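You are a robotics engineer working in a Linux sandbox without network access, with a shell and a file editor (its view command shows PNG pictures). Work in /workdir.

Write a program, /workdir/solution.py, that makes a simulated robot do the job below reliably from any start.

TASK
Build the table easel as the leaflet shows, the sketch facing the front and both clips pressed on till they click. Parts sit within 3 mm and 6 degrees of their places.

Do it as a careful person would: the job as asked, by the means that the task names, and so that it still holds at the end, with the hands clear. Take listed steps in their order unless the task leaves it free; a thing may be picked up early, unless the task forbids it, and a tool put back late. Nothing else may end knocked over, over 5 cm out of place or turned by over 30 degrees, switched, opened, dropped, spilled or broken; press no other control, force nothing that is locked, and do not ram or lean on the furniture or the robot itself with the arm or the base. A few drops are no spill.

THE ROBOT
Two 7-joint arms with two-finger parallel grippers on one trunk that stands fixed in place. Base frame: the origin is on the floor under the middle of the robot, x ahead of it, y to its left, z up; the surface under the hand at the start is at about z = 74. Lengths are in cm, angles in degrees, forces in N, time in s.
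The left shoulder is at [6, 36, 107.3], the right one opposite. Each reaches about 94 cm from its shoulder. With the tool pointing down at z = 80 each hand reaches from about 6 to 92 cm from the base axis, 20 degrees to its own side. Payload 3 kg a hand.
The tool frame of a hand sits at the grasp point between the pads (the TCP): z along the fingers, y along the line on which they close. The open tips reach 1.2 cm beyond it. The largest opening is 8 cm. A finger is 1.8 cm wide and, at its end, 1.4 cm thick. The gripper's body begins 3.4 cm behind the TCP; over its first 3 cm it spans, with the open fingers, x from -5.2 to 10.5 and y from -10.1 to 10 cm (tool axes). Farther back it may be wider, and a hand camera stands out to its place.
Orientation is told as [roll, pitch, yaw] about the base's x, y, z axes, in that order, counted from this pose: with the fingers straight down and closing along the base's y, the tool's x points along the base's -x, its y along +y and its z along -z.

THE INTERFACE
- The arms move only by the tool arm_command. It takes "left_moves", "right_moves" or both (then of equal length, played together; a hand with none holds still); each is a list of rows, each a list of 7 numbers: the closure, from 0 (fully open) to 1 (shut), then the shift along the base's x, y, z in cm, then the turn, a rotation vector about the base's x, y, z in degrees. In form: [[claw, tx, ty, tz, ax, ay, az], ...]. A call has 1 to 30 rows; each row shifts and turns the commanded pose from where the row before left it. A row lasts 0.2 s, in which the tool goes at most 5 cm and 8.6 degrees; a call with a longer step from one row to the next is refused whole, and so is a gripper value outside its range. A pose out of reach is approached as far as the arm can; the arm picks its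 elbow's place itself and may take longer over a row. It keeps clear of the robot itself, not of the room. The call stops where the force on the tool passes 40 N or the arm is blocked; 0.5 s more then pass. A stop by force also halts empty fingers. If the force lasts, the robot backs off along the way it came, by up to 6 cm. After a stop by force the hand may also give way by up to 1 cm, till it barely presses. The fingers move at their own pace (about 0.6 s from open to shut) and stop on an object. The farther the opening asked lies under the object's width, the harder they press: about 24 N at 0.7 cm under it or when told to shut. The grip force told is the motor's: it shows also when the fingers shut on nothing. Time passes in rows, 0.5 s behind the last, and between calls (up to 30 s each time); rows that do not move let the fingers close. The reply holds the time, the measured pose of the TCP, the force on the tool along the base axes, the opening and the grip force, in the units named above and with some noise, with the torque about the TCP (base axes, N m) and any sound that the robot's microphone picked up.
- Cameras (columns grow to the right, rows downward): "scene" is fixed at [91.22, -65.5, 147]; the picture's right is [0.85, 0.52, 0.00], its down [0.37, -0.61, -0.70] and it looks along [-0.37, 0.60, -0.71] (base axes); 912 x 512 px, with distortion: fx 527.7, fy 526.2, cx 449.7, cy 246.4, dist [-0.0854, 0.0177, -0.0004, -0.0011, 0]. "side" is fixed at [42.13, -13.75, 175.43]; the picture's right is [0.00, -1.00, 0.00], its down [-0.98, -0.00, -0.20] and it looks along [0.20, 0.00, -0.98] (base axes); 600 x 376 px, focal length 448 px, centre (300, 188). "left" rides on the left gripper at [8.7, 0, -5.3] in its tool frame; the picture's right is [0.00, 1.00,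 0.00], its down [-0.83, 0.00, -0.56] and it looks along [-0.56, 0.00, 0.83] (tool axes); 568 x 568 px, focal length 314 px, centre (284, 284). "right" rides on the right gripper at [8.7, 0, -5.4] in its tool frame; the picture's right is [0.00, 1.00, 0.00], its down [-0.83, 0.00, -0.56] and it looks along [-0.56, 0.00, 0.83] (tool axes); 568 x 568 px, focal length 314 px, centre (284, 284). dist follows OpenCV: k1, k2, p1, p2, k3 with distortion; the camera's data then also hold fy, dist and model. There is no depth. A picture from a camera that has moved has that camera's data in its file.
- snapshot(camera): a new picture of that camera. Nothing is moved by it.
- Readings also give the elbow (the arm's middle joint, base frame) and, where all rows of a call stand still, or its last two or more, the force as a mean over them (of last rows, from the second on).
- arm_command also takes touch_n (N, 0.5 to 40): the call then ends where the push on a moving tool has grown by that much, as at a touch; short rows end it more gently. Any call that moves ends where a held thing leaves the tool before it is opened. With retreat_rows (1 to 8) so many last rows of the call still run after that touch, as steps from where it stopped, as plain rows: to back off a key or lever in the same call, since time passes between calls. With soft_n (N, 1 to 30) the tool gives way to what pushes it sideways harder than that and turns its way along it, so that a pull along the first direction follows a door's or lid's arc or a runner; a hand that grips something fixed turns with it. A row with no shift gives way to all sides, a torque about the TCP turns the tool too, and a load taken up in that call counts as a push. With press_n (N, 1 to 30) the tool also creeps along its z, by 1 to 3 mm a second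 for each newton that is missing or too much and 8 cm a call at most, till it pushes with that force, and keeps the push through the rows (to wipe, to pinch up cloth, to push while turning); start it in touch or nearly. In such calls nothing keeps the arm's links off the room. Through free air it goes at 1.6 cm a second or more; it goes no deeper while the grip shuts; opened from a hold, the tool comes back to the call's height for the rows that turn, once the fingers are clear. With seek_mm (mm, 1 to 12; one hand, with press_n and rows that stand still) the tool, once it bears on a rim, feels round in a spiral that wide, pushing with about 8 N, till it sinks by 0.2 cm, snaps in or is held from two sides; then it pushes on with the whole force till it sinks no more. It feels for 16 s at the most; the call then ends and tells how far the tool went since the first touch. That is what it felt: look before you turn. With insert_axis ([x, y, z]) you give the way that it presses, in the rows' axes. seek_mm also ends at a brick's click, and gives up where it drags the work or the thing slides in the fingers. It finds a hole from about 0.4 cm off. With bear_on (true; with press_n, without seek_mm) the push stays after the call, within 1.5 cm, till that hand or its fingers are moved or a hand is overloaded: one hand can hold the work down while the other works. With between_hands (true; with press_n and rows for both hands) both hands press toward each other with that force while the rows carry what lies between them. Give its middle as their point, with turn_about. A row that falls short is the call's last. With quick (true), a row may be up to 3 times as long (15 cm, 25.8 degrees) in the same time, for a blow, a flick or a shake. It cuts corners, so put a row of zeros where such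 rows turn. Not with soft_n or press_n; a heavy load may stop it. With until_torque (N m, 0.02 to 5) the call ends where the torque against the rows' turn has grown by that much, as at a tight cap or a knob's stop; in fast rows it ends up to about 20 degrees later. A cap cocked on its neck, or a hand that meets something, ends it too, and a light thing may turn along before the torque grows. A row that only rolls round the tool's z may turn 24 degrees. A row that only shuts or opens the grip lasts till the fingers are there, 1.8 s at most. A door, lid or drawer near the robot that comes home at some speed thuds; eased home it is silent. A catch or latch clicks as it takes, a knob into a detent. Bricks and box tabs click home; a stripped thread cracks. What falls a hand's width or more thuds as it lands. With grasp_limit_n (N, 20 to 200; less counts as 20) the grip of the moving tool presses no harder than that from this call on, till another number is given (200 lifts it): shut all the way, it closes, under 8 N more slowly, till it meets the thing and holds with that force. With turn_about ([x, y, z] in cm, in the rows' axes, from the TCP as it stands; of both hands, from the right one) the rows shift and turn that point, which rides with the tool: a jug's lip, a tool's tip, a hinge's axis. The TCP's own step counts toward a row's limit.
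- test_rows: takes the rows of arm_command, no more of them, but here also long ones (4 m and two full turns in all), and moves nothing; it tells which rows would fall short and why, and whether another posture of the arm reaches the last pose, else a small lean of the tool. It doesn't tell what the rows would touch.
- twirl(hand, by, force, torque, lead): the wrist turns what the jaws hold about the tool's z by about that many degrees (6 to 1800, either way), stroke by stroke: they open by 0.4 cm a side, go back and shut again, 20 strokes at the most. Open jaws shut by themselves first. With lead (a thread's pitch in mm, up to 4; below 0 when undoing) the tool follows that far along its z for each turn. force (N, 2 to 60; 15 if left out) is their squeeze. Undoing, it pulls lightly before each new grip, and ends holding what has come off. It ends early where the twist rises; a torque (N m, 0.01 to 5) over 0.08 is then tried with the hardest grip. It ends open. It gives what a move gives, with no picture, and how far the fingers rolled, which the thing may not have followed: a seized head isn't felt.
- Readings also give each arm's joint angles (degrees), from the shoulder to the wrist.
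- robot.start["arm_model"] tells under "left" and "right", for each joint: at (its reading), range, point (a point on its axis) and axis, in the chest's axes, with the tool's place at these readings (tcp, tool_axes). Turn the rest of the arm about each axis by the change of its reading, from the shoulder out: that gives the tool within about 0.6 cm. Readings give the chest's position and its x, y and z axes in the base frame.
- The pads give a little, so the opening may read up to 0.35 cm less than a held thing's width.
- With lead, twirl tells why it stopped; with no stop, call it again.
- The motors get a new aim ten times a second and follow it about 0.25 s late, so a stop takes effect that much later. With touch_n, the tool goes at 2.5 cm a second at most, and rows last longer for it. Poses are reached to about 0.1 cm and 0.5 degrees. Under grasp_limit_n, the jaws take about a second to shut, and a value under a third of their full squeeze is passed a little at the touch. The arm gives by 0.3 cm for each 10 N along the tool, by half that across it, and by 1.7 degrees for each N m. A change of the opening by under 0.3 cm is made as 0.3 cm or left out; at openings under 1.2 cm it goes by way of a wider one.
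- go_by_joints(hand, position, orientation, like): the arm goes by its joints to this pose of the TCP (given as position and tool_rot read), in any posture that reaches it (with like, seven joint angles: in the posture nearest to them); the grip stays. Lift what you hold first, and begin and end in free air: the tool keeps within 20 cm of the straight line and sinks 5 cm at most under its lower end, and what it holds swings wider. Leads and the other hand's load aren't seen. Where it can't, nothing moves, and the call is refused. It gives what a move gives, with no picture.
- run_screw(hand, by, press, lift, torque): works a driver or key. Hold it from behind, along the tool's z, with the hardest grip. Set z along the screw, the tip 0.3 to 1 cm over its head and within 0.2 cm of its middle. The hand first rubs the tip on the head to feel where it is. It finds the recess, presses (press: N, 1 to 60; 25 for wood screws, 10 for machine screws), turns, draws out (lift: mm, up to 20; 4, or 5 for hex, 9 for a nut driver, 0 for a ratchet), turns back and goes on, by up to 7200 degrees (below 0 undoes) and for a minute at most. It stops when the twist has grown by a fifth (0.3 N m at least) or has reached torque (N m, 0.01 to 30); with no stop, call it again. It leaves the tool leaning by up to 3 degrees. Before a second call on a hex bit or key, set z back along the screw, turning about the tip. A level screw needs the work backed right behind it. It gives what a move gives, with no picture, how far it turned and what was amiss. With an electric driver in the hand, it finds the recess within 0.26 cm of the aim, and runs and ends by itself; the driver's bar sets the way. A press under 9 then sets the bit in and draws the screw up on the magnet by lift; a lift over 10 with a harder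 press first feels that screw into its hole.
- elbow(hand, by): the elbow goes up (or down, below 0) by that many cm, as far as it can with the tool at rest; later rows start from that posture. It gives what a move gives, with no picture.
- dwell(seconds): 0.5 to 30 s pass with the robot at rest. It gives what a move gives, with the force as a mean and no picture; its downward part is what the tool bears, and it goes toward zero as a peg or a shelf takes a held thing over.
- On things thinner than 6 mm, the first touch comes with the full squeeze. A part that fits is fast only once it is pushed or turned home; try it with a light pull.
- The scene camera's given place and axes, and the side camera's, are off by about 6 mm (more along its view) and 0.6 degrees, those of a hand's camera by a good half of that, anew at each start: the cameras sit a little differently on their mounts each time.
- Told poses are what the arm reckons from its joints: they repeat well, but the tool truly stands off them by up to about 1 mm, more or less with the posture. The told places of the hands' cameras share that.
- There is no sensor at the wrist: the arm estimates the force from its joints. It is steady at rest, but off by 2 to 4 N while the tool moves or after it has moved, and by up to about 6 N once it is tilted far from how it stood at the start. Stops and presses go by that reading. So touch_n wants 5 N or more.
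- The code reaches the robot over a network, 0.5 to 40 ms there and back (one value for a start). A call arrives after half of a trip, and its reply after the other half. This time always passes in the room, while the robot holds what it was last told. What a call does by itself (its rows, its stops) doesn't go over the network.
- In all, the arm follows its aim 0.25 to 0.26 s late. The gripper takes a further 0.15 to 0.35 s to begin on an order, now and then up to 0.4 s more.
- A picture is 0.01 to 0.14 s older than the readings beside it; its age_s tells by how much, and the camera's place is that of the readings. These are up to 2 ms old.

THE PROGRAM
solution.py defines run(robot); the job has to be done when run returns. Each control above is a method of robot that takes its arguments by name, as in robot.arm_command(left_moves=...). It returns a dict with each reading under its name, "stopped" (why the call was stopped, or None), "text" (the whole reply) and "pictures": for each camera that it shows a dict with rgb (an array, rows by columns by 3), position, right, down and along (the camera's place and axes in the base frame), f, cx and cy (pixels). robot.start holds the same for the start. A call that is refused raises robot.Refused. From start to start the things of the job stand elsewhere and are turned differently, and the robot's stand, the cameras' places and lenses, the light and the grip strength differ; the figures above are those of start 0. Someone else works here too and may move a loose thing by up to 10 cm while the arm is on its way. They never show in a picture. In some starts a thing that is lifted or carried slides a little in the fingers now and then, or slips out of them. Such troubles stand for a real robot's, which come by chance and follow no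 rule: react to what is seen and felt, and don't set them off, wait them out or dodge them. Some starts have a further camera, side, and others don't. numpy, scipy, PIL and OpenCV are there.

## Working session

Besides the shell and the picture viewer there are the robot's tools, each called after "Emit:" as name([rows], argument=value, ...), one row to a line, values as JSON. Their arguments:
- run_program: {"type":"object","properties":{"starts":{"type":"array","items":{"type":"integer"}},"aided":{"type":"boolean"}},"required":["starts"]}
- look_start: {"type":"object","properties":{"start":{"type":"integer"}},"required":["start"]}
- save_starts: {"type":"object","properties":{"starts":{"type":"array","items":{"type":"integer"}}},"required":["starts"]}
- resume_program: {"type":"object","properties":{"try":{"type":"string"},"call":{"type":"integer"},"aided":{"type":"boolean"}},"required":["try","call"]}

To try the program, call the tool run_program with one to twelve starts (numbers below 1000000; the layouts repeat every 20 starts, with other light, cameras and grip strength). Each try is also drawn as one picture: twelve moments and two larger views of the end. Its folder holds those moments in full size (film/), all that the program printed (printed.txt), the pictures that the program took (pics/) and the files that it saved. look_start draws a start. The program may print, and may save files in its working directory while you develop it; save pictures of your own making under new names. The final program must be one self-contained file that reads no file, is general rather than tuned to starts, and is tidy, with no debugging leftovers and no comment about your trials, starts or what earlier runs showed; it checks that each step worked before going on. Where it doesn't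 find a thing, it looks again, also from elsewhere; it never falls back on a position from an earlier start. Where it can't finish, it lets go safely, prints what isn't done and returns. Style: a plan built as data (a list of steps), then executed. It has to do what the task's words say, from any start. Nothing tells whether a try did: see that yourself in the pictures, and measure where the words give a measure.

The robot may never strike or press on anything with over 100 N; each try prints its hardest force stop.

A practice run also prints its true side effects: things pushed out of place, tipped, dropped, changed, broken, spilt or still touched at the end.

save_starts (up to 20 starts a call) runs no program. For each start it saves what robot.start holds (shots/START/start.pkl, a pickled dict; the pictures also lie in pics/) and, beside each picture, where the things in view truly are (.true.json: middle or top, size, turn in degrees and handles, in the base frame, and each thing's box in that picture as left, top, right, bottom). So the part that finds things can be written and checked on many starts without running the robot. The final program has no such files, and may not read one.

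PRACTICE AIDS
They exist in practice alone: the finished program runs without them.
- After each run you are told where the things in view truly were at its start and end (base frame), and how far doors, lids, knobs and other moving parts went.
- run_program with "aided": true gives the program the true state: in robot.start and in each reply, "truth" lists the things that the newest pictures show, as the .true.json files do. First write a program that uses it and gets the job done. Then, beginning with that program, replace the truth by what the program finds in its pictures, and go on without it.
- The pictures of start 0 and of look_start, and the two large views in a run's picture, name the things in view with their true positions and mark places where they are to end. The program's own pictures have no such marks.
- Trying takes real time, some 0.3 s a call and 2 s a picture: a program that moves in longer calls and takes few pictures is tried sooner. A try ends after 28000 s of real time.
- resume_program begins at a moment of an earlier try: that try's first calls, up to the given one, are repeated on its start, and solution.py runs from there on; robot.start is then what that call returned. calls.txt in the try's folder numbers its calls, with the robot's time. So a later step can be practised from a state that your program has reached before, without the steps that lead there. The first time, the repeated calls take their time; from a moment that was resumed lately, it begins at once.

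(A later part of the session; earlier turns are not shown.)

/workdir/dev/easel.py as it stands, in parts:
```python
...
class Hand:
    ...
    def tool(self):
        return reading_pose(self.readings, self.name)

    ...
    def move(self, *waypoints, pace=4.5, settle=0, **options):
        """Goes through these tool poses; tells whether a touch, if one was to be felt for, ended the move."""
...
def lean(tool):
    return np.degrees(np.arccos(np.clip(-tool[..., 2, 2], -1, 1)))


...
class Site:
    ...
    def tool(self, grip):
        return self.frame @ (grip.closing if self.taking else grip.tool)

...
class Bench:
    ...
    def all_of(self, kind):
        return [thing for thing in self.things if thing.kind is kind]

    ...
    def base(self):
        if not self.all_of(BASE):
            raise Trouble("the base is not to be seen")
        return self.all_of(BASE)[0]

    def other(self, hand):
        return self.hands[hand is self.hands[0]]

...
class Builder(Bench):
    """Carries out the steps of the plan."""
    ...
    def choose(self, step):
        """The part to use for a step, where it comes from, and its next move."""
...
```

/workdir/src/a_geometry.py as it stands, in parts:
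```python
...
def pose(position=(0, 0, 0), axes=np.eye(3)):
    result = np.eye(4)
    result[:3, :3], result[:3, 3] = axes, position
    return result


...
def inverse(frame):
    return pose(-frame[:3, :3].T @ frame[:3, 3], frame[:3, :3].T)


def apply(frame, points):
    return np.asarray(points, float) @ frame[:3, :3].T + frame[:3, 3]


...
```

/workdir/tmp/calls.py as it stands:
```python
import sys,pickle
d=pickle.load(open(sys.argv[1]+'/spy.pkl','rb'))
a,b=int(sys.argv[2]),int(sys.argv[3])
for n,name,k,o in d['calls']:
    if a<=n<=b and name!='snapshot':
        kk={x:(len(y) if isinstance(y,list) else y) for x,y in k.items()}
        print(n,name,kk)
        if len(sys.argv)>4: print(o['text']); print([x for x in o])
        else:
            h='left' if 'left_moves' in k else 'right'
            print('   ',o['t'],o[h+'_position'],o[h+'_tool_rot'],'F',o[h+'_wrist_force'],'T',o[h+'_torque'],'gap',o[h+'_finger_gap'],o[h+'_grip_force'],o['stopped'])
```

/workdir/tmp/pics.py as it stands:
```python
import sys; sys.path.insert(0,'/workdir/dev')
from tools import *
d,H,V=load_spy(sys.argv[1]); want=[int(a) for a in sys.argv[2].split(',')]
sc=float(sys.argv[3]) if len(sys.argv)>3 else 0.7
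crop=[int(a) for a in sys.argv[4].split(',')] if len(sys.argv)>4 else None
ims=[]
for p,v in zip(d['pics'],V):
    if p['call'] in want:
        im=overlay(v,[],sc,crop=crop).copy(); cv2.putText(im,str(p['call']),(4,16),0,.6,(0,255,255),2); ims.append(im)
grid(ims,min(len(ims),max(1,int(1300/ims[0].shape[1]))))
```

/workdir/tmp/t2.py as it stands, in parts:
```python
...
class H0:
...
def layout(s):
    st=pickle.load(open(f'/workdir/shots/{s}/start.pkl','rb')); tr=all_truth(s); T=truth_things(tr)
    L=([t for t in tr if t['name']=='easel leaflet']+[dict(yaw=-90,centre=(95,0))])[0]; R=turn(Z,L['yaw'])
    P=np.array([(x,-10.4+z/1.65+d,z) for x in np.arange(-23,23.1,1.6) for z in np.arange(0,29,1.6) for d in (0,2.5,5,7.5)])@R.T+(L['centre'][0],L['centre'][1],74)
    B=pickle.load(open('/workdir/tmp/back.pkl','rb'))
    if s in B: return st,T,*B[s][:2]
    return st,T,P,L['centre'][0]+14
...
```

```bash
cd /workdir && cat > tmp/t6.py <<'E'
import sys; sys.path.insert(0,'/workdir/tmp')
from t2 import *
def builder(s):
    st,T,P,wall=layout(s); b=Builder.__new__(Builder); b.hands=[H0(st,n) for n in('left','right')]
    b.things=T; b.seated={}; b.backdrop=P; b.wall=wall
    B=pickle.load(open('/workdir/tmp/back.pkl','rb'))
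    if s in B and len(B[s])>2: b.bare=B[s][2]
    else:
        c=np.array(list(itertools.product(np.arange(36,wall-26,CELL),np.arange(-40,38,CELL))))
        d=cKDTree(np.vstack([apply(t.pose,t.kind.skin)[:,:2] for t in T])).query(c)[0]; b.bare=c[d>0.8]
    return b
def walk(b,steps=PLAN):
    out=[]
    for step in steps:
        for k in range(4):
            t0=time.time()
            try: thing,source,move=b.choose(step)
            except Trouble as e:
                out.append(f'[{step.name} FAIL]'); thing=[t for t in b.all_of(step.kind) if t not in b.seated.values()][0]; thing.hand=None; thing.frame=b.base.pose@step.seat; b.seated[step.name]=thing; break
            g=move.grip; h=move.hand
            d=f"{h.name[0]}{g.tool[0,3]:g},{g.tool[2,3]:g}/w{g.width:g}/{lean(source.tool(g)) if isinstance(source,Site) else -1:.0f}>{lean(move.site.tool(g)):.0f}"
            if time.time()-t0>4: d+=f'({time.time()-t0:.0f}s)'
            if move.onward:
                o=b.other(h); out.append(d+f' HAND{move.site.frame[:3,3].round()}'); o.tool=move.site.tool(move.onward); thing.hand=o; thing.grip=move.onward; thing.frame=inverse(move.onward.tool)
            else:
                thing.hand=None; thing.frame=move.site.frame
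                if move.site.depth==step.depth: b.seated[step.name]=thing; out.append(d); break
                out.append(d+f' TABLE{move.site.frame[:2,3].round()}')
    return out
if __name__=='__main__':
    for s in map(int,sys.argv[1:]): print(s,*walk(builder(s)),sep=' | ',flush=True)
E
(timeout 550 python tmp/t6.py 3 0 4 6 7 9 > tmp/o1.txt 2>&1 &  timeout 550 python tmp/t6.py 10 12 15 16 5 8 11 13 14 18 19 > tmp/o2.txt 2>&1; wait); cat tmp/o1.txt tmp/o2.txt
```

```text
Traceback (most recent call last):
  File "/workdir/tmp/t6.py", line 31, in <module>
    for s in map(int,sys.argv[1:]): print(s,*walk(builder(s)),sep=' | ',flush=True)
                                             ~~~~^^^^^^^^^^^^
  File "/workdir/tmp/t6.py", line 17, in walk
    try: thing,source,move=b.choose(step)
                           ~~~~~~~~^^^^^^
  File "/workdir/dev/easel.py", line 1568, in choose
    for cost, move in planner(thing, source, seats)]
                      ~~~~~~~^^^^^^^^^^^^^^^^^^^^^^
  File "/workdir/dev/easel.py", line 1565, in <lambda>
    lambda thing, source, seats: by_way_of(self.hands, source, seats, self.spots(thing)),
                                                                      ~~~~~~~~~~^^^^^^^
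  File "/workdir/dev/easel.py", line 1501, in spots
    middles = sorted(self.bare[::23], key=lambda at: 0.15 * np.linalg.norm(at - (55, 0)) - min(tall.query(at)[0], 18))
  File "/workdir/dev/easel.py", line 1501, in <lambda>
    middles = sorted(self.bare[::23], key=lambda at: 0.15 * np.linalg.norm(at - (55, 0)) - min(tall.query(at)[0], 18))
                                                                           ~~~^~~~~~~~~
ValueError: operands could not be broadcast together with shapes (330,) (2,) 
Traceback (most recent call last):
  File "/workdir/tmp/t6.py", line 31, in <module>
    for s in map(int,sys.argv[1:]): print(s,*walk(builder(s)),sep=' | ',flush=True)
                                             ~~~~^^^^^^^^^^^^
  File "/workdir/tmp/t6.py", line 17, in walk
    try: thing,source,move=b.choose(step)
                           ~~~~~~~~^^^^^^
  File "/workdir/dev/easel.py", line 1568, in choose
    for cost, move in planner(thing, source, seats)]
                      ~~~~~~~^^^^^^^^^^^^^^^^^^^^^^
  File "/workdir/dev/easel.py", line 1565, in <lambda>
    lambda thing, source, seats: by_way_of(self.hands, source, seats, self.spots(thing)),
                                                                      ~~~~~~~~~~^^^^^^^
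  File "/workdir/dev/easel.py", line 1501, in spots
    middles = sorted(self.bare[::23], key=lambda at: 0.15 * np.linalg.norm(at - (55, 0)) - min(tall.query(at)[0], 18))
  File "/workdir/dev/easel.py", line 1501, in <lambda>
    middles = sorted(self.bare[::23], key=lambda at: 0.15 * np.linalg.norm(at - (55, 0)) - min(tall.query(at)[0], 18))
                                                                           ~~~^~~~~~~~~
ValueError: operands could not be broadcast together with shapes (330,) (2,) 
```

```bash
cd /workdir && python - <<'E'
p='tmp/t6.py'; s=open(p).read()
s=s.replace("    if s in B and len(B[s])>2: b.bare=B[s][2]\n    else:\n","    if 1:\n").replace("np.arange(36,wall-26,CELL)","np.arange(36,min(P[:,0].min(),wall-15),CELL)")
open(p,'w').write(s)
E
(timeout 550 python tmp/t6.py 3 0 4 6 7 9 > tmp/o1.txt 2>&1 &  timeout 550 python tmp/t6.py 10 12 15 16 5 8 11 13 14 18 19 > tmp/o2.txt 2>&1; wait); cat tmp/o1.txt tmp/o2.txt
```

```text
3 | l0,12.3/w0.9/8>8 | l0,12.3/w0.9/0>0 | [low rail FAIL] | r-7.3,1.4/w2.8/0>45(7s) HAND[58.  2. 98.] | l3,1.8/w0.9/-1>15 | r8.8,1.8/w2.9/23>22 | r0,14.1/w0.6/8>20 | r0,2/w1.3/15>24 | r0,2/w1.3/0>19 | [cup FAIL]
0 | l0,12.3/w0.9/8>8 | l0,12.3/w0.9/0>0 | l-0.6,1.8/w0.9/0>0 | l3,1.8/w0.9/0>0 | r8.3,1.8/w2.9/8>8(11s) HAND[44.  0. 90.] | l-8.8,1.5/w2.9/-1>22 | r0,14.1/w0.6/0>19 | r0,2/w1.3/0>19 | r0,2/w1.3/0>19 | r-1.1,4.6/w3.6/23>23
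4 | l0,12.3/w0.9/8>8 | l0,12.3/w0.9/0>0 | l-0.6,2.6/w0.9/0>0 | l0,1.8/w0.9/8>8 | l-8.8,1.8/w2.9/23>23 | r0,14.1/w0.6/0>19 | r0,2/w1.3/0>19 | r0,2/w1.3/0>19 | l-1.1,6/w3.6/23>23(6s)
6 | l0,12.3/w0.9/8>8 | l0,12.3/w0.9/0>0 | l-0.6,2.6/w0.9/0>0 | l0,1.8/w0.9/15>15 | l8.8,1.8/w2.9/23>23 | r0,14.1/w0.6/0>19 | l0,2/w1.3/0>19 | r0,2/w1.3/0>19 | l1.1,6/w3.6/38>38(5s)
7 | l0,12.3/w0.9/0>0 | l0,12.3/w0.9/0>0 | r0.6,1.8/w0.9/0>0 | l0,2.6/w0.9/8>8 | r-8.8,1.8/w2.9/38>38 | r0,14.1/w0.6/0>19 | r0,2/w1.3/0>19 | r0,2/w1.3/0>19 | l0,6/w3.6/38>38(4s)
9 | l0,12.3/w0.9/8>8 | l0,12.3/w0.9/0>0 | l-0.6,2.6/w0.9/0>0 | l0,2.6/w0.9/17>8(5s) | r-8.8,1.8/w2.9/23>23 | r0,14.1/w0.6/0>19 | r0,2/w1.3/0>19 | r0,2/w1.3/0>19 | r0,5.3/w3.6/23>23
10 | l0,12.3/w0.9/8>8 | l0,12.3/w0.9/0>0 | r-0.6,1.8/w0.9/0>0 | l0,2.6/w0.9/8>8 | r8.3,1.8/w2.9/15>8(11s) HAND[44.  1. 90.] | l-8.3,1.5/w2.9/-1>30 | r0,14.1/w0.6/8>20 | r0,2/w1.3/8>20 | l0,2/w1.3/0>19 | l0,4.6/w3.6/23>23
12 | l0,12.3/w0.9/8>8 | l0,12.3/w0.9/0>0 | l-0.6,1.8/w0.9/0>0 | l0,2.6/w0.9/0>0 | r8.8,1.8/w2.9/23>23 | r0,14.1/w0.6/0>19 | r0,2/w1.3/0>19 | r0,2/w1.3/0>19 | r0,4.6/w3.6/15>15(5s)
15 | l0,12.3/w0.9/8>8 | l0,12.3/w0.9/0>0 | l-0.6,1.8/w0.9/0>0 | l0,1.8/w0.9/8>8 | l8.8,1.8/w2.9/23>23 | r0,14.1/w0.6/0>19 | r0,2/w1.3/0>19 | r0,2/w1.3/0>19 | r-1.1,6/w3.6/38>38
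16 | l0,12.3/w0.9/8>8 | l0,12.3/w0.9/0>0 | r-0.6,1.8/w0.9/0>0 | l-7.5,1.8/w0.9/0>0 | l8.8,1.8/w2.9/23>23 | r0,14.1/w0.6/0>19 | l0,2/w1.3/0>19 | l0,2/w1.3/8>20 | r0,4.6/w3.6/23>23
5 | l0,12.3/w0.9/0>0 | l0,12.3/w0.9/0>0 | r-0.6,1.8/w0.9/0>0 | l0.6,2.6/w0.9/15>15 | l8.8,1.8/w2.9/23>22 | r0,14.1/w0.6/0>19 | r0,2/w1.3/0>19 | r0,2/w1.3/8>20 | r0,4.6/w3.6/23>23
8 | l0,12.3/w0.9/8>8 | l0,12.3/w0.9/0>0 | l-0.6,1.8/w0.9/0>0 | l0,2.6/w0.9/0>0 | l8.8,1.8/w2.9/23>23 | r0,14.1/w0.6/0>19 | r0,2/w1.3/0>19 | r0,2/w1.3/0>19 | l0,6/w3.6/38>38
11 | l0,12.3/w0.9/8>8 | l0,12.3/w0.9/0>0 | l0.6,1.8/w0.9/0>0 | l0,2.6/w0.9/0>0 | l-8.8,1.8/w2.9/30>30 | r0,14.1/w0.6/0>19 | r0,2/w1.3/0>19 | r0,2/w1.3/8>20 | r-1.1,4.6/w3.6/22>23
13 | r0,12.3/w0.9/0>0 | l0,12.3/w0.9/0>0 | r-0.6,1.8/w0.9/0>0 | l0,2.6/w0.9/0>0 | l8.8,1.8/w2.9/23>23 | r0,14.1/w0.6/0>19 | r0,2/w1.3/0>19 | r0,2/w1.3/0>19 | l0,4.6/w3.6/23>23
14 | l0,12.3/w0.9/8>8 | l0,12.3/w0.9/0>0 | l-0.6,2.6/w0.9/0>0 | l0,2.6/w0.9/0>0 | l8.8,1.8/w2.9/23>23 | r0,14.1/w0.6/0>19 | r0,2/w1.3/0>19 | r0,2/w1.3/0>19 | r0,4.6/w3.6/23>23
18 | l0,12.3/w0.9/8>7 | l0,12.3/w0.9/0>0 | l0.6,1.8/w0.9/0>0 | l0,2.6/w0.9/0>0 | l8.8,1.8/w2.9/23>22 | r0,14.1/w0.6/0>19 | r0,2/w1.3/0>19 | r0,2/w1.3/0>19 | r1.1,4.6/w3.6/23>22
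19 | l0,12.3/w0.9/8>8 | l0,12.3/w0.9/0>0 | l-0.6,2.6/w0.9/0>0 | r-0.6,1.8/w0.9/8>7 | r8.8,1.8/w2.9/23>23 | r0,14.1/w0.6/0>19 | r0,2/w1.3/0>19 | r0,2/w1.3/0>19 | r0,4.6/w3.6/15>15
```

Emit:
run_program(starts=[0,2,5,8,13,17])

```text
start 0: the program ran to its end; ended at 658 s after 359 calls; force stops 0; side effects: none; picture: runs/021_start0/film.png
truly, at the start (base frame, cm): easel base middle [58.1, -7.2, 75.0], turned -90.0 degrees; easel side middle [69.9, 24.7, 82.1], turned -85.0 degrees; easel side middle [70.6, 16.7, 82.1], turned -85.0 degrees; cross rail middle [46.0, 14.6, 75.4], turned -108.0 degrees; cross rail middle [65.1, 7.4, 75.4], turned 6.0 degrees; pencil ledge middle [46.8, -13.2, 75.1], turned 94.0 degrees; drawing board middle [72.6, -37.2, 82.2], turned -98.0 degrees; stump cup middle [53.0, -28.1, 77.0], turned 114.0 degrees; board clip middle [66.1, -32.3, 77.9], turned -98.0 degrees; board clip middle [64.9, -40.2, 77.9], turned -98.0 degrees; slotted rack middle [65.3, 20.2, 74.9], turned -85.0 degrees; board holder middle [68.7, -36.7, 76.0], turned -98.0 degrees; brown mailer left inner wall middle [54.6, -56.6, 74.1], turned to 0.0 degrees (shut 90.0, open 0.0); brown mailer left wall top middle [54.6, -59.5, 74.1], turned to 0.0 degrees (shut 90.0, open 0.0); eraser pack middle [72.0, -52.0, 74.9], turned -83.0 degrees; brown mailer left front ear middle [46.2, -62.9, 74.1], turned to -0.0 degrees (shut 90.0, open 0.0)
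truly, at the end (base frame, cm): easel base middle [58.1, -7.2, 75.0], turned -90.0 degrees; easel side middle [58.2, 1.2, 82.3], turned -90.0 degrees; easel side middle [58.1, -10.8, 82.3], turned -90.0 degrees; cross rail middle [62.9, -4.9, 78.0], turned -90.0 degrees; cross rail middle [60.3, -4.8, 88.4], turned 90.0 degrees; pencil ledge middle [46.8, -13.2, 75.1], turned 94.0 degrees; drawing board middle [72.6, -37.2, 82.2], turned -98.0 degrees; stump cup middle [53.0, -28.1, 77.0], turned 114.0 degrees; board clip middle [66.1, -32.3, 77.9], turned -98.0 degrees; board clip middle [64.9, -40.2, 77.9], turned -98.0 degrees; brown mailer left inner wall middle [54.6, -56.6, 74.1], turned to 0.0 degrees (shut 90.0, open 0.0); brown mailer left front ear middle [46.2, -62.9, 74.1], turned to -0.0 degrees (shut 90.0, open 0.0); brown mailer left wall top middle [54.6, -59.5, 74.1], turned to 0.0 degrees (shut 90.0, open 0.0)
truly, parts that move: brown mailer left inner wall turns from 90 (shut) to 0 (open) degrees: 0 at the start, 0 to 0 on the way, 0 at the end; brown mailer left wall top turns from 90 (shut) to 0 (open) degrees: 0 at the start, 0 to 0 on the way, 0 at the end; brown mailer left front ear turns from 90 (shut) to 0 (open) degrees: -0 at the start, -0 to -0 on the way, -0 at the end

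start 2: the program ran to its end; ended at 527 s after 359 calls; force stops 0; side effects: none; picture: runs/021_start2/film.png
truly, at the start (base frame, cm): easel base middle [67.9, 4.7, 75.0], turned -92.0 degrees; easel side middle [60.1, 34.2, 82.1], turned -94.0 degrees; easel side middle [59.6, 26.2, 82.1], turned -94.0 degrees; cross rail middle [43.4, 9.0, 75.4], turned -47.0 degrees; cross rail middle [54.1, 2.9, 75.4], turned -94.0 degrees; pencil ledge middle [45.7, -24.9, 75.1], turned -33.0 degrees; drawing board middle [67.4, -23.0, 82.2], turned -89.0 degrees; stump cup middle [86.6, -20.9, 77.0], turned -7.0 degrees; board clip middle [60.2, -19.1, 77.9], turned -89.0 degrees; board clip middle [60.3, -27.1, 77.9], turned -89.0 degrees; slotted rack middle [54.9, 30.5, 74.9], turned -94.0 degrees; board holder middle [63.4, -23.0, 76.0], turned -89.0 degrees; easel leaflet middle [90.6, 13.5, 87.3], turned -94.0 degrees; eraser pack middle [67.0, -42.0, 74.9], turned -83.0 degrees; brown mailer left inner wall middle [49.6, -46.6, 74.1], turned to 0.0 degrees (shut 90.0, open 0.0); brown mailer left wall top middle [49.6, -49.5, 74.1], turned to 0.0 degrees (shut 90.0, open 0.0)
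truly, at the end (base frame, cm): easel base middle [67.9, 4.7, 75.0], turned -92.0 degrees; easel side middle [67.8, 1.2, 82.3], turned -92.0 degrees; easel side middle [68.1, 13.2, 82.3], turned -92.0 degrees; cross rail middle [72.8, 7.1, 78.0], turned -92.0 degrees; cross rail middle [70.2, 7.2, 88.4], turned -92.0 degrees; pencil ledge middle [64.0, 7.4, 78.9], turned -92.0 degrees; drawing board middle [67.4, 7.2, 86.8], turned -92.0 degrees; stump cup middle [70.6, -4.6, 77.8], turned 89.0 degrees; board clip middle [70.1, 12.9, 93.8], turned -95.0 degrees; board clip middle [69.7, 1.2, 93.7], turned -88.0 degrees; brown mailer left front ear middle [41.1, -52.9, 74.1], turned to -0.0 degrees (shut 90.0, open 0.0); brown mailer left inner wall middle [49.6, -46.6, 74.1], turned to 0.0 degrees (shut 90.0, open 0.0); brown mailer left wall top middle [49.6, -49.5, 74.1], turned to 0.0 degrees (shut 90.0, open 0.0); brown mailer left outer wall middle [49.6, -52.5, 74.1], turned to -0.0 degrees (shut 90.0, open 0.0); slotted rack middle [54.9, 30.5, 74.9], turned -94.0 degrees; brown mailer front wall middle [41.1, -64.5, 74.1], turned to 0.0 degrees (shut 90.0, open 0.0)
truly, parts that move: brown mailer left inner wall turns from 90 (shut) to 0 (open) degrees: 0 at the start, 0 to 0 on the way, 0 at the end; brown mailer left wall top turns from 90 (shut) to 0 (open) degrees: 0 at the start, 0 to 0 on the way, 0 at the end; brown mailer left front ear turns from 90 (shut) to 0 (open) degrees: -0 at the start, -0 to -0 on the way, -0 at the end; brown mailer left outer wall turns from 90 (shut) to 0 (open) degrees: -0 at the start, -0 to -0 on the way, -0 at the end; brown mailer front wall turns from 90 (shut) to 0 (open) degrees: 0 at the start, 0 to 0 on the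 way, 0 at the end; brown mailer left back ear turns from 90 (shut) to 0 (open) degrees: 0 at the start, 0 to 0 on the way, 0 at the end; brown mailer left lid wing turns from 90 (shut) to 0 (open) degrees: 0 at the start, 0 to 0 on the way, 0 at the end

start 5: the program ran to its end; ended at 1063 s after 733 calls; force stops 0; side effects: none; picture: runs/021_start5/film.png
truly, at the start (base frame, cm): easel base middle [43.6, 7.3, 75.0], turned -90.0 degrees; easel side middle [52.5, 33.5, 82.1], turned -90.0 degrees; easel side middle [52.5, 25.5, 82.1], turned -90.0 degrees; cross rail middle [61.1, 12.1, 75.4], turned -118.0 degrees; cross rail middle [28.6, 28.9, 75.4], turned 82.0 degrees; pencil ledge middle [31.5, 8.0, 75.1], turned -90.0 degrees; drawing board middle [50.1, -22.1, 82.2], turned -115.0 degrees; stump cup middle [30.8, -14.5, 77.0], turned -38.0 degrees; board clip middle [45.3, -15.4, 77.9], turned -115.0 degrees; board clip middle [41.9, -22.7, 77.9], turned -115.0 degrees; eraser pack middle [57.0, -42.0, 74.9], turned -83.0 degrees; board holder middle [46.5, -20.4, 76.0], turned -115.0 degrees; slotted rack middle [47.5, 29.5, 74.9], turned -90.0 degrees; easel leaflet middle [76.9, 7.9, 87.3], turned -90.0 degrees; brown mailer left lid wing middle [56.7, -54.3, 74.1], turned to 0.0 degrees (shut 90.0, open 0.0); brown mailer left back ear middle [48.0, -52.9, 74.1], turned to 0.0 degrees (shut 90.0, open 0.0)
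truly, at the end (base frame, cm): easel base middle [43.6, 7.3, 75.0], turned -90.0 degrees; easel side middle [43.5, 3.8, 82.3], turned -90.0 degrees; easel side middle [43.5, 15.8, 82.3], turned -90.0 degrees; cross rail middle [45.7, 9.8, 88.4], turned 90.0 degrees; cross rail middle [48.3, 9.7, 78.0], turned 90.0 degrees; pencil ledge middle [39.5, 9.8, 78.9], turned -90.0 degrees; drawing board middle [42.9, 10.1, 86.8], turned -90.0 degrees; stump cup middle [46.6, -2.0, 77.8], turned 180.0 degrees; board clip middle [45.4, 15.6, 93.6], turned -89.0 degrees; board clip middle [45.5, 4.2, 93.7], turned -86.0 degrees; brown mailer left inner wall middle [39.6, -46.6, 74.1], turned to 0.0 degrees (shut 90.0, open 0.0); brown mailer left wall top middle [39.6, -49.5, 74.1], turned to 0.0 degrees (shut 90.0, open 0.0); brown mailer left outer wall middle [39.6, -52.5, 74.1], turned to -0.0 degrees (shut 90.0, open 0.0); brown mailer left front ear middle [31.1, -52.9, 74.1], turned to -0.0 degrees (shut 90.0, open 0.0); brown mailer left back ear middle [48.0, -52.9, 74.1], turned to 0.0 degrees (shut 90.0, open 0.0); slotted rack middle [47.5, 29.5, 74.9], turned -90.0 degrees
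truly, parts that move: brown mailer left lid wing turns from 90 (shut) to 0 (open) degrees: 0 at the start, 0 to 0 on the way, 0 at the end; brown mailer left back ear turns from 90 (shut) to 0 (open) degrees: 0 at the start, 0 to 0 on the way, 0 at the end; brown mailer left inner wall turns from 90 (shut) to 0 (open) degrees: 0 at the start, 0 to 0 on the way, 0 at the end; brown mailer left wall top turns from 90 (shut) to 0 (open) degrees: 0 at the start, 0 to 0 on the way, 0 at the end; brown mailer left outer wall turns from 90 (shut) to 0 (open) degrees: -0 at the start, -0 to -0 on the way, -0 at the end; brown mailer left front ear turns from 90 (shut) to 0 (open) degrees: -0 at the start, -0 to -0 on the way, -0 at the end

start 8: the program ran to its end; ended at 694 s after 427 calls; force stops 0; side effects: none; picture: runs/021_start8/film.png
truly, at the start (base frame, cm): easel base middle [65.8, 4.3, 75.0], turned 45.0 degrees; easel side middle [76.4, 34.7, 82.1], turned -90.0 degrees; easel side middle [76.5, 26.7, 82.1], turned -90.0 degrees; cross rail middle [53.7, 33.0, 75.4], turned -66.0 degrees; cross rail middle [61.4, 30.6, 76.2], turned -90.0 degrees; pencil ledge middle [47.5, -9.4, 75.1], turned -87.0 degrees; drawing board middle [81.4, -21.1, 82.2], turned -80.0 degrees; stump cup middle [63.3, -33.1, 77.0], turned 39.0 degrees; board clip middle [73.6, -18.4, 77.9], turned -80.0 degrees; board clip middle [74.9, -26.3, 77.9], turned -80.0 degrees; board holder middle [77.4, -21.8, 76.0], turned -80.0 degrees; slotted rack middle [71.4, 30.7, 74.9], turned -90.0 degrees; brown mailer left inner wall middle [59.6, -46.6, 74.1], turned to 0.0 degrees (shut 90.0, open 0.0); eraser pack middle [77.0, -42.0, 74.9], turned -83.0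 degrees; brown mailer left wall top middle [59.6, -49.5, 74.1], turned to 0.0 degrees (shut 90.0, open 0.0); brown mailer left outer wall middle [59.6, -52.5, 74.1], turned to -0.0 degrees (shut 90.0, open 0.0)
truly, at the end (base frame, cm): easel base middle [65.8, 4.3, 75.0], turned 45.0 degrees; easel side middle [68.3, 6.9, 82.3], turned 45.0 degrees; easel side middle [59.8, -1.7, 82.3], turned 45.0 degrees; cross rail middle [60.6, 6.0, 78.0], turned 45.0 degrees; cross rail middle [62.5, 4.1, 88.4], turned 45.0 degrees; pencil ledge middle [66.8, -0.2, 79.3], turned 45.0 degrees; drawing board middle [64.4, 2.2, 86.9], turned 45.0 degrees; stump cup middle [63.3, -33.1, 77.0], turned 39.0 degrees; board clip middle [73.7, -18.4, 77.9], turned -81.0 degrees; board clip middle [75.0, -26.3, 77.9], turned -81.0 degrees; brown mailer left front ear middle [51.1, -52.9, 74.1], turned to -0.0 degrees (shut 90.0, open 0.0); brown mailer left inner wall middle [59.6, -46.6, 74.1], turned to 0.0 degrees (shut 90.0, open 0.0); brown mailer left wall top middle [59.6, -49.5, 74.1], turned to 0.0 degrees (shut 90.0, open 0.0); brown mailer left outer wall middle [59.6, -52.5, 74.1], turned to -0.0 degrees (shut 90.0, open 0.0)
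truly, parts that move: brown mailer left inner wall turns from 90 (shut) to 0 (open) degrees: 0 at the start, 0 to 0 on the way, 0 at the end; brown mailer left wall top turns from 90 (shut) to 0 (open) degrees: 0 at the start, 0 to 0 on the way, 0 at the end; brown mailer left outer wall turns from 90 (shut) to 0 (open) degrees: -0 at the start, -0 to -0 on the way, -0 at the end; brown mailer left front ear turns from 90 (shut) to 0 (open) degrees: -0 at the start, -0 to -0 on the way, -0 at the end; brown mailer left lid wing turns from 90 (shut) to 0 (open) degrees: 0 at the start, 0 to 0 on the way, 0 at the end; brown mailer left back ear turns from 90 (shut) to 0 (open) degrees: 0 at the start, 0 to 0 on the way, 0 at the end; brown mailer lid turns from 90 (shut) to 0 (open) degrees: -0 at the start, -0 to -0 on the way, -0 at the end; brown mailer tuck flap turns from 90 (shut) to 0 (open) degrees: -0 at the start, -0 to -0 on the way, -0 at the end

start 13: the program ran to its end; ended at 425 s after 272 calls; force stops 0; side effects: ez rail1 is still touched; picture: runs/021_start13/film.png
truly, at the start (base frame, cm): easel base middle [52.0, -8.5, 75.0], turned 78.0 degrees; easel side middle [59.1, 19.8, 82.1], turned -88.0 degrees; easel side middle [59.4, 11.8, 82.1], turned -88.0 degrees; cross rail middle [49.3, 15.5, 76.2], turned -88.0 degrees; cross rail middle [35.7, 16.6, 75.4], turned 114.0 degrees; pencil ledge middle [36.7, -17.5, 75.1], turned -95.0 degrees; drawing board middle [59.6, -35.2, 82.2], turned -57.0 degrees; stump cup middle [40.5, -41.2, 77.0], turned 50.0 degrees; board clip middle [51.4, -35.8, 77.9], turned -57.0 degrees; board clip middle [55.8, -42.5, 77.9], turned -57.0 degrees; slotted rack middle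 [54.3, 15.7, 74.9], turned -88.0 degrees; board holder middle [56.3, -37.4, 76.0], turned -57.0 degrees; eraser pack middle [62.0, -57.0, 74.9], turned -83.0 degrees; brown mailer left inner wall middle [44.6, -61.6, 74.1], turned to 0.0 degrees (shut 90.0, open 0.0); easel leaflet middle [80.9, -20.0, 87.3], turned -98.0 degrees; brown mailer left wall top middle [44.6, -64.5, 74.1], turned to 0.0 degrees (shut 90.0, open 0.0)
truly, at the end (base frame, cm): easel base middle [52.0, -8.6, 75.0], turned 78.0 degrees; easel side middle [52.6, -5.7, 82.3], turned 78.0 degrees; easel side middle [50.2, -16.9, 82.3], turned 78.0 degrees; cross rail middle [49.3, 15.5, 76.2], turned -88.0 degrees; cross rail middle [38.6, -43.0, 111.5], turned 0.0 degrees; pencil ledge middle [36.7, -17.5, 75.1], turned -95.0 degrees; drawing board middle [59.6, -35.2, 82.2], turned -57.0 degrees; stump cup middle [40.5, -41.2, 77.0], turned 50.0 degrees; board clip middle [51.4, -35.8, 77.9], turned -57.0 degrees; board clip middle [55.8, -42.5, 77.9], turned -57.0 degrees; board holder middle [56.3, -37.4, 76.0], turned -57.0 degrees; brown mailer left inner wall middle [44.6, -61.6, 74.1], turned to 0.0 degrees (shut 90.0, open 0.0); brown mailer left wall top middle [44.6, -64.5, 74.1], turned to 0.0 degrees (shut 90.0, open 0.0)
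truly, parts that move: brown mailer left inner wall turns from 90 (shut) to 0 (open) degrees: 0 at the start, 0 to 0 on the way, 0 at the end; brown mailer left wall top turns from 90 (shut) to 0 (open) degrees: 0 at the start, 0 to 0 on the way, 0 at the end; brown mailer left outer wall turns from 90 (shut) to 0 (open) degrees: -0 at the start, -0 to -0 on the way, -0 at the end; brown mailer left front ear turns from 90 (shut) to 0 (open) degrees: -0 at the start, -0 to -0 on the way, -0 at the end; brown mailer left lid wing turns from 90 (shut) to 0 (open) degrees: 0 at the start, 0 to 0 on the way, 0 at the end; brown mailer left back ear turns from 90 (shut) to 0 (open) degrees: 0 at the start, 0 to 0 on the way, 0 at the end; brown mailer lid turns from 90 (shut) to 0 (open) degrees: -0 at the start, -0 to -0 on the way, -0 at the end; brown mailer tuck flap turns from 90 (shut) to 0 (open) degrees: -0 at the start, -0 to -0 on the way, -0 at the end

start 17: the program ran to its end; ended at 97 s after 63 calls; force stops 1, the hardest at 40 N; side effects: none; picture: runs/021_start17/film.png
truly, at the start (base frame, cm): easel base middle [63.1, 0.3, 75.0], turned -87.0 degrees; easel side middle [68.9, 29.2, 82.1], turned -89.0 degrees; easel side middle [69.1, 21.2, 82.1], turned -89.0 degrees; cross rail middle [45.7, 22.6, 75.4], turned -99.0 degrees; cross rail middle [54.0, 24.8, 76.2], turned -89.0 degrees; pencil ledge middle [41.5, -1.2, 75.1], turned 96.0 degrees; drawing board middle [66.2, -26.7, 82.2], turned -86.0 degrees; stump cup middle [48.6, -0.9, 77.0], turned -173.0 degrees; board clip middle [58.7, -23.2, 77.9], turned -86.0 degrees; board clip middle [59.3, -31.2, 77.9], turned -86.0 degrees; slotted rack middle [64.0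, 25.0, 74.9], turned -89.0 degrees; board holder middle [62.2, -26.9, 76.0], turned -86.0 degrees; easel leaflet middle [89.9, 13.3, 87.3], turned -89.0 degrees; eraser pack middle [72.0, -47.0, 74.9], turned -83.0 degrees
truly, at the end (base frame, cm): easel base middle [63.1, 0.3, 75.0], turned -87.0 degrees; easel side middle [62.6, 9.3, 82.3], turned -87.0 degrees; easel side middle [70.4, 6.4, 76.4], turned 4.0 degrees; cross rail middle [45.7, 22.6, 75.4], turned -99.0 degrees; cross rail middle [54.0, 24.8, 76.2], turned -89.0 degrees; pencil ledge middle [41.5, -1.2, 75.1], turned 96.0 degrees; drawing board middle [66.2, -26.7, 82.2], turned -86.0 degrees; stump cup middle [48.6, -0.9, 77.0], turned -173.0 degrees; board clip middle [58.7, -23.2, 77.9], turned -86.0 degrees; board clip middle [59.3, -31.2, 77.9], turned -86.0 degrees; easel leaflet middle [89.9, 13.3, 87.3], turned -89.0 degrees; board holder middle [62.2, -26.9, 76.0], turned -86.0 degrees; slotted rack middle [64.0, 25.0, 74.9], turned -89.0 degrees; brown mailer left front ear middle [46.1, -57.9, 74.1], turned to -0.0 degrees (shut 90.0, open 0.0); brown mailer left inner wall middle [54.6, -51.6, 74.1], turned to 0.0 degrees (shut 90.0, open 0.0); brown mailer left wall top middle [54.6, -54.5, 74.1], turned to 0.0 degrees (shut 90.0, open 0.0)
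truly, parts that move: brown mailer left inner wall turns from 90 (shut) to 0 (open) degrees: 0 at the start, 0 to 0 on the way, 0 at the end; brown mailer left wall top turns from 90 (shut) to 0 (open) degrees: 0 at the start, 0 to 0 on the way, 0 at the end; brown mailer left outer wall turns from 90 (shut) to 0 (open) degrees: -0 at the start, -0 to -0 on the way, -0 at the end; brown mailer left front ear turns from 90 (shut) to 0 (open) degrees: -0 at the start, -0 to -0 on the way, -0 at the end
easel.py", line 1324, in travel
    hand.move(*route, settle=1)
    ~~~~~~~~~^^^^^^^^^^^^^^^^^^
  File "/workdir/dev/easel.py", line 892, in move
    raise Trouble(reply["stopped"])
easel.Trouble: stopped in row 4 (left hand): the held thing left the tool; the commanded pose is now the measured one
```

```bash
cd /workdir; cat > tmp/brief.sh <<'E'
#!/bin/bash
# usage: brief.sh NNN
for d in /workdir/runs/$1_start*; do echo "--- $(basename $d)"; python3 - $d/log.txt <<'P'
import sys,re
out=[];cur=None
for l in open(sys.argv[1]):
    w=l.split()
    if len(w)<3 or not w[0].isdigit():
        if re.match(r'\S*(Error|Trouble|Refused)',l): out.append('EXC '+l.strip()[:150])
        continue
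    if w[2]=='====': out.append('| '+w[0]+':'+''.join(x[0] for x in w[3:-1])+w[-1][:5])
    elif w[2]=='down': out.append('d'+l.split('[')[1].split()[2])
    elif w[2]=='pressed': out.append('p'+l.split('[')[1].split()[2])
    elif w[2]=='TROUBLE': out.append('!'+w[0]+'<'+' '.join(w[3:]).replace('stopped in row','row').replace('; the commanded pose is now the measured one','')[:60]+'>')
    elif w[2]=='heard': out.append('~'+l.split('heard',1)[1].split(')')[0][2:40].strip())
    elif w[2]=='real': out.append('END '+w[1]+' real '+w[3])
print(' '.join(out))
P
done
E
chmod +x tmp/brief.sh; tmp/brief.sh 021
```

```text
--- 021_start0
| 20:lside d0.02 | 46:rside d0.03 | 70:lrail d-0.02 | 92:trail d1.39 d0.04 | 119:ledge !126<the fingers did not get round the part> | 153:ledge !160<the fingers did not get round the part> | 187:ledge !194<the fingers did not get round the part> | 221:ledge !228<the fingers did not get round the part> | 255:ledge !262<the fingers did not get round the part> | 289:ledge !296<the fingers did not get round the part> | 323:ledge !330<the fingers did not get round the part> END 658s real 819.81
--- 021_start13
| 20:lside d0.08 | 46:rside d0.04 | 71:lrail d1.31 d1.29 d1.29 d1.3 d0.9 d1.31 d1.32 d1.29 d1.27 !143<there is no room for the hand at the seat> | 154:lrail | 163:lrail d0.89 !182<there is no room for the hand at the seat> | 193:lrail | 202:lrail d0.93 !221<there is no room for the hand at the seat> | 232:lrail | 241:lrail d0.97 !260<there is no room for the hand at the seat> END 425s real 705.04
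--- 021_start17
| 20:lside d0.08 | 46:rside ~stops so far: 1, the hardest at 40 N !60<row 4 (left hand): the force on the tool passed its limit at> ~stops so far: 1, the hardest at 40 N ~stops so far: 1, the hardest at 40 N ~stops so far: 1, the hardest at 40 N EXC easel.Trouble: stopped in row 4 (left hand): the force on the tool passed its limit at 40 N (the readings are from after the stop); the commanded pose EXC easel.Trouble: stopped in row 4 (left hand): the held thing left the tool; the commanded pose is now the measured one END 97s real 154.82
--- 021_start2
| 20:lside d0.06 | 46:rside d0.05 | 70:lrail d1.1 !89<there is no room for the hand at the seat> | 100:lrail | 109:lrail d1.28 d-0.05 | 136:trail d0.92 d-0.02 | 168:ledge d0.54 d0.67 d0.09 | 200:board d-0.01 | 223:lclip d0.39 p0.21 | 247:rclip !254<the fingers did not get round the part> | 281:lclip d0.37 p0.19 | 305:rclip d0.5 p0.3 d-0.01 p-0.06 | 336:cup d0.07 END 527s real 805.17
--- 021_start5
| 20:lside d-0.06 | 45:rside d0.06 | 69:lrail d1.44 d1.4 d1.41 d1.41 d1.4 d1.08 d1.36 d1.38 d1.42 d1.46 d1.45 d1.38 d1.49 d0.04 | 182:trail d1.51 d1.53 d1.49 d1.5 d1.52 d1.56 d1.36 d1.51 d1.53 d1.61 d1.54 d1.53 d1.49 d1.51 d1.7 !296<the part does not go in> | 307:trail d1.52 d1.35 d1.33 d1.39 d-0.03 | 347:ledge !354<the fingers did not get round the part> | 379:ledge !386<the fingers did not get round the part> | 411:ledge !418<the fingers did not get round the part> | 443:ledge !450<the fingers did not get round the part> | 475:ledge !482<the fingers did not get round the part> | 507:ledge d0.56 d0.42 d-0.07 !540<the part is not in its seat> | 565:board d-0.13 | 588:lclip !594<the fingers did not get round the part> | 621:lclip !628<the fingers did not get round the part> | 655:lclip d0.36 p0.24 | 680:rclip d0.36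 p0.27 d0.3 p0.24 | 710:cup d0.01 END 1063s real 1406.62
--- 021_start8
| 20:lside d1.08 d0.03 | 51:rside d0.98 d1.12 d-0.01 | 85:lrail d1.46 d1.4 d0.01 | 117:trail d-0.04 | 139:ledge d0.58 d-0.24 !163<there is no room for the hand at the seat> | 174:ledge | 188:ledge d-0.03 !201<the part is not in its seat> | 226:board !229<the part is not where it was> | 254:board !261<the fingers did not get round the part> | 286:board d-0.07 !309<the part is not in its seat> | 347:ledge !347<no grip leads from where the ledge is to its seat> | 365:ledge !365<no grip leads from where the ledge is to its seat> | 385:ledge !385<no grip leads from where the ledge is to its seat> | 405:ledge !405<no grip leads from where the ledge is to its seat> END 694s real 906.49
```

```bash
cd /workdir && awk '$1>=200 && $1<=336' runs/021_start2/log.txt | grep -v 'seeking\|review\|measure' | cut -c1-170; python tmp/calls.py runs/021_start2 238 245; python tmp/calls.py runs/021_start2 320 332 | cut -c1-200; python tmp/pics.py runs/021_start2 230,236,238,240,243,247,323,331,335 0.75
```

```text
200 289s refit ledge 0.79 0.82 171 [0.04 0.05 -0.01] [0.42 -0.41 -0.24]
200 289s released [-0.03 0 0.01 -0.04 -0.03 -0.43]
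200 289s ==== board
200 289s way board right [2.5 0 14.1] 0.6 23.61 [65.1 7.27 79.47] None
203 296s relocate board 0.77 (0.84 192) [-0.12 -0.01 0.01] [-0.06 0.06 -0.17]
206 300s relocate board 0.83 (0.88 318) [0.08 0.03 0.05] [-0.01 -0.02 0.16]
208 302s gripped 0.57 31.1 [0.2 -0.1 1]
214 309s refit board 0.85 0.83 722 [-0.15 -0.03 0.04] [-0.05 0.12 -0.15]
217 312s miss [-0.05 -0.43 1.16 0.64 0.17 0.19] [0.2 -0.4 -0.3]
218 315s down False [-0.1 -0.06 -0.01 0.46 0.36 0.3] [-0.5 -1 4.6]
219 315s refit board 0.75 0.78 251 [-0.01 0.01 0] [-0.18 0.42 -0.02]
219 315s now [-0.07 -0.12 -0.01 0.29 0.24 0.38]
223 319s refit board 0.91 0.91 232 [0.05 -0.02 -0.03] [-0.28 0.28 0.13]
223 319s released [0.01 -0.09 -0.06 -0.38 0.24 0.08]
223 319s ==== left clip
223 319s way left clip left [0 0 2] 1.3 18.59 [69.63 12.67 92.38] None
226 330s relocate clip 0.83 (0.98 63) [0.03 -0.08 -0.01] [-0.97 0 -0.83]
229 333s relocate clip 0.69 (0.79 103) [0.16 -0.08 0] [-0.91 0 -0.69]
231 335s gripped 1.25 31.2 [0 1 0.7]
237 342s refit clip 0.91 0.97 166 [-0.14 -0.04 0.07] [-0.34 0.3 -0.02]
240 345s miss [0.01 0.04 2.34 -0.09 0 -0.03] [-1 1 0.8]
241 350s down True [0.01 -0.03 0.39 0.21 0.12 -0.1] [0.5 0.3 1.8]
242 353s pressed False [-0.03 0 0.21 0.41 0.31 -0.03] [5.7 1.1 20.6]
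243 353s refit clip 0.85 0.87 67 [0 0 0] [-0.11 0.42 0.01]
243 353s now [-0.03 0 0.21 0.52 0.32 -0.05]
247 358s refit clip 0.72 0.89 54 [-0.23 0.06 -0.01] [-1.77 -0.1 -0.13]
247 358s released [-0.17 0.01 -0.01 -1.65 0.09 -0.6]
247 358s ==== right clip
247 358s way right clip right [0 0 2] 1.3 24 [69.22 1.68 92.32] None
250 365s relocate clip 0.7 (0.8 71) [-0.07 -0.03 0.01] [-1.78 0 -1.17]
253 369s relocate clip 0.49 (0.66 101) [-0.27 0.06 0.04] [1.07 0 0.4]
254 370s TROUBLE the fingers did not get round the part
281 410s found clip 0.89 [60.32 -27.02 77.85] [0 0.02 1]
281 410s found clip 0.81 [70.14 13 93.74] [-0.18 -0.27 0.95]
281 410s ==== left clip
281 410s way left clip left [0 0 2] 1.3 20.45 [69.47 12.7 92.39] None
284 422s relocate clip 0.84 (0.94 79) [-0.02 -0.06 0.04] [-2.25 0.93 -0.5]
287 425s relocate clip 0.75 (0.93 89) [0.45 -0.07 -0.18] [-1.1 -1.64 -0.77]
289 427s gripped 1.25 30.8 [-1.5 0.8 0.4]
295 431s refit clip 0.9 0.93 156 [0.08 -0.04 -0.08] [-0.02 0.97 -0.02]
298 434s miss [-0.04 -0.05 2.28 0.13 0.08 0.16] [-0.3 0.3 -0.1]
299 438s down True [0.02 -0.06 0.37 0.13 0.08 0.16] [0.5 -0.3 2.9]
300 442s pressed False [-0.04 -0.07 0.19 0.42 0.3 0.18] [6.1 -0.1 18.6]
301 442s refit clip 0.81 0.81 70 [0 0 0] [-0.12 -0.29 0.04]
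301 442s now [-0.04 -0.06 0.19 0.54 0.3 0.16]
305 446s refit clip 0.87 0.87 55 [-0.32 -0.02 0.07] [-0.97 0.85 -1.4]
305 446s released [-0.11 0.05 -0.1 -0.48 -0.04 0.01]
305 446s ==== right clip
305 446s way right clip right [0 0 2] 1.3 24.9 [69.11 1.65 92.27] None
308 455s relocate clip 0.81 (0.95 66) [-0.06 0.07 -0.04] [0.38 -0.02 -0.74]
311 458s relocate clip 0.64 (0.86 101) [-0.23 -0.07 0.04] [-1.36 -0.04 -0.21]
313 460s gripped 1.25 30.5 [0.4 -1.3 1.1]
320 472s refit clip 0.83 0.81 208 [0.09 0 -0.06] [0.72 0.64 -0.35]
323 474s miss [-0.03 -0.08 2.31 -0.05 0.34 0.26] [-0.7 0 1.3]
324 479s down True [0.03 -0.09 0.5 -0.17 0.09 0.09] [-0.9 -0.4 3.2]
325 483s pressed False [0.14 -0.04 0.3 0.39 -0.14 -0.04] [1.3 -0.7 20.2]
326 483s refit clip 0.64 0.67 85 [0 0.01 0] [0.14 3.15 -0.05]
326 483s now [0.14 -0.05 0.3 0.45 -0.13 -0.04]
329 485s miss [-0.03 -0.05 0.27 0.49 0.07 -0.19] [1.8 -1.5 18.1]
330 486s down False [-0.02 -0.03 -0.01 0.38 -0.03 -0.2] [1.7 -1.6 23.2]
331 489s pressed False [-0.01 -0.04 -0.06 0.82 0.47 -0.23] [6 -0.8 31.5]
332 489s refit clip 0.6 0.74 83 [0 -0.01 0] [-0.06 2.57 0.09]
332 489s now [0.06 -0.03 -0.06 0.73 -2.1 -0.28]
336 493s refit clip 0.68 0.72 69 [0.34 0.06 0.16] [0.5 -0.81 -0.38]
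336 493s released [0.09 0.05 -0.09 -0.19 0.13 -0.17]
336 493s ==== cup
336 493s way cup right [1.1 0 4.6] 3.6 22.29 [70.77 -4.48 74.84] None
238 arm_command {'left_moves': 3}
    343.8 [71.0, 12.7, 96.47] [-19.2, -0.2, -92.0] F [-1.2, 0.8, 0.8] T [0.05, -0.13, 0.07] gap 1.25 31.2 None
240 arm_command {'left_moves': 1, 'touch_n': 15}
    344.6 [71.0, 12.69, 96.48] [-19.2, -0.2, -92.0] F [-1.0, 1.0, 0.8] T [0.04, -0.12, 0.07] gap 1.25 31.2 None
241 arm_command {'left_moves': 23, 'touch_n': 7}
    349.6 [70.3, 12.71, 94.66] [-18.9, -0.1, -92.1] F [0.5, 0.3, 1.8] T [0.03, -0.04, 0.08] gap 1.25 30.7 stopped in row 22 (left hand): the force on the tool changed by as much as was asked; the commanded pose now lies on the row's line, as far along as the tool got
242 arm_command {'left_moves': 14, 'touch_n': 30}
    352.9 [70.26, 12.75, 94.48] [-18.7, 0.1, -92.1] F [5.7, 1.1, 20.6] T [0.33, 0.06, -0.11] gap 1.25 30.4 None
244 arm_command {'left_moves': 1}
    355.0 [70.27, 12.75, 94.53] [-18.7, 0.1, -92.1] F [0.5, -0.3, 0.6] T [0.03, -0.05, -0.1] gap 2.24 0.0 None
245 arm_command {'left_moves': 4}
    356.3 [70.75, 12.67, 95.66] [-19.4, -0.4, -91.6] F [-1.1, -0.5, 0.3] T [0.17, -0.09, -0.02] gap 2.24 0.0 None
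321 arm_command {'right_moves': 3}
    473.5 [70.62, 1.64, 96.3] [20.8, -14.2, 83.2] F [-1.2, -0.3, 0.7] T [0.28, -0.15, 0.02] gap 1.25 31.0 None
323 arm_command {'right_moves': 1, 'touch_n': 15}
    474.4 [70.62, 1.64, 96.29] [21.2, -14.6, 83.1] F [-0.7, 0.0, 1.3] T [0.25, -0.06, 0.14] gap 1.25 30.7 None
324 arm_command {'right_moves': 23, 'touch_n': 7}
    479.1 [70.0, 1.62, 94.59] [21.3, -14.3, 83.0] F [-0.9, -0.4, 3.2] T [0.28, -0.25, 0.03] gap 1.25 30.8 stopped in row 21 (right hand): the force on the tool changed by as much as was asked; the com
325 arm_command {'right_moves': 16, 'touch_n': 30}
    482.8 [69.96, 1.51, 94.39] [20.7, -14.1, 83.1] F [1.3, -0.7, 20.2] T [0.08, -0.09, 0.16] gap 1.25 31.1 None
327 arm_command {'right_moves': 2, 'touch_n': 15}
    483.9 [69.97, 1.56, 94.38] [20.9, -14.1, 83.1] F [-0.6, -0.6, 16.8] T [0.08, -0.13, 0.11] gap 1.25 30.5 None
329 arm_command {'right_moves': 1, 'touch_n': 15}
    484.8 [69.94, 1.65, 94.39] [20.7, -14.4, 82.7] F [1.8, -1.5, 18.1] T [0.03, -0.08, 0.33] gap 1.25 30.8 None
330 arm_command {'right_moves': 6, 'touch_n': 7}
    486.5 [69.87, 1.65, 94.12] [20.8, -14.3, 82.7] F [1.7, -1.6, 23.2] T [-0.04, -0.09, 0.28] gap 1.25 31.1 None
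331 arm_command {'right_moves': 9, 'touch_n': 30}
    488.8 [69.83, 1.63, 94.08] [20.4, -14.8, 82.6] F [6.0, -0.8, 31.5] T [0.02, -0.09, 0.16] gap 1.25 30.4 None
```

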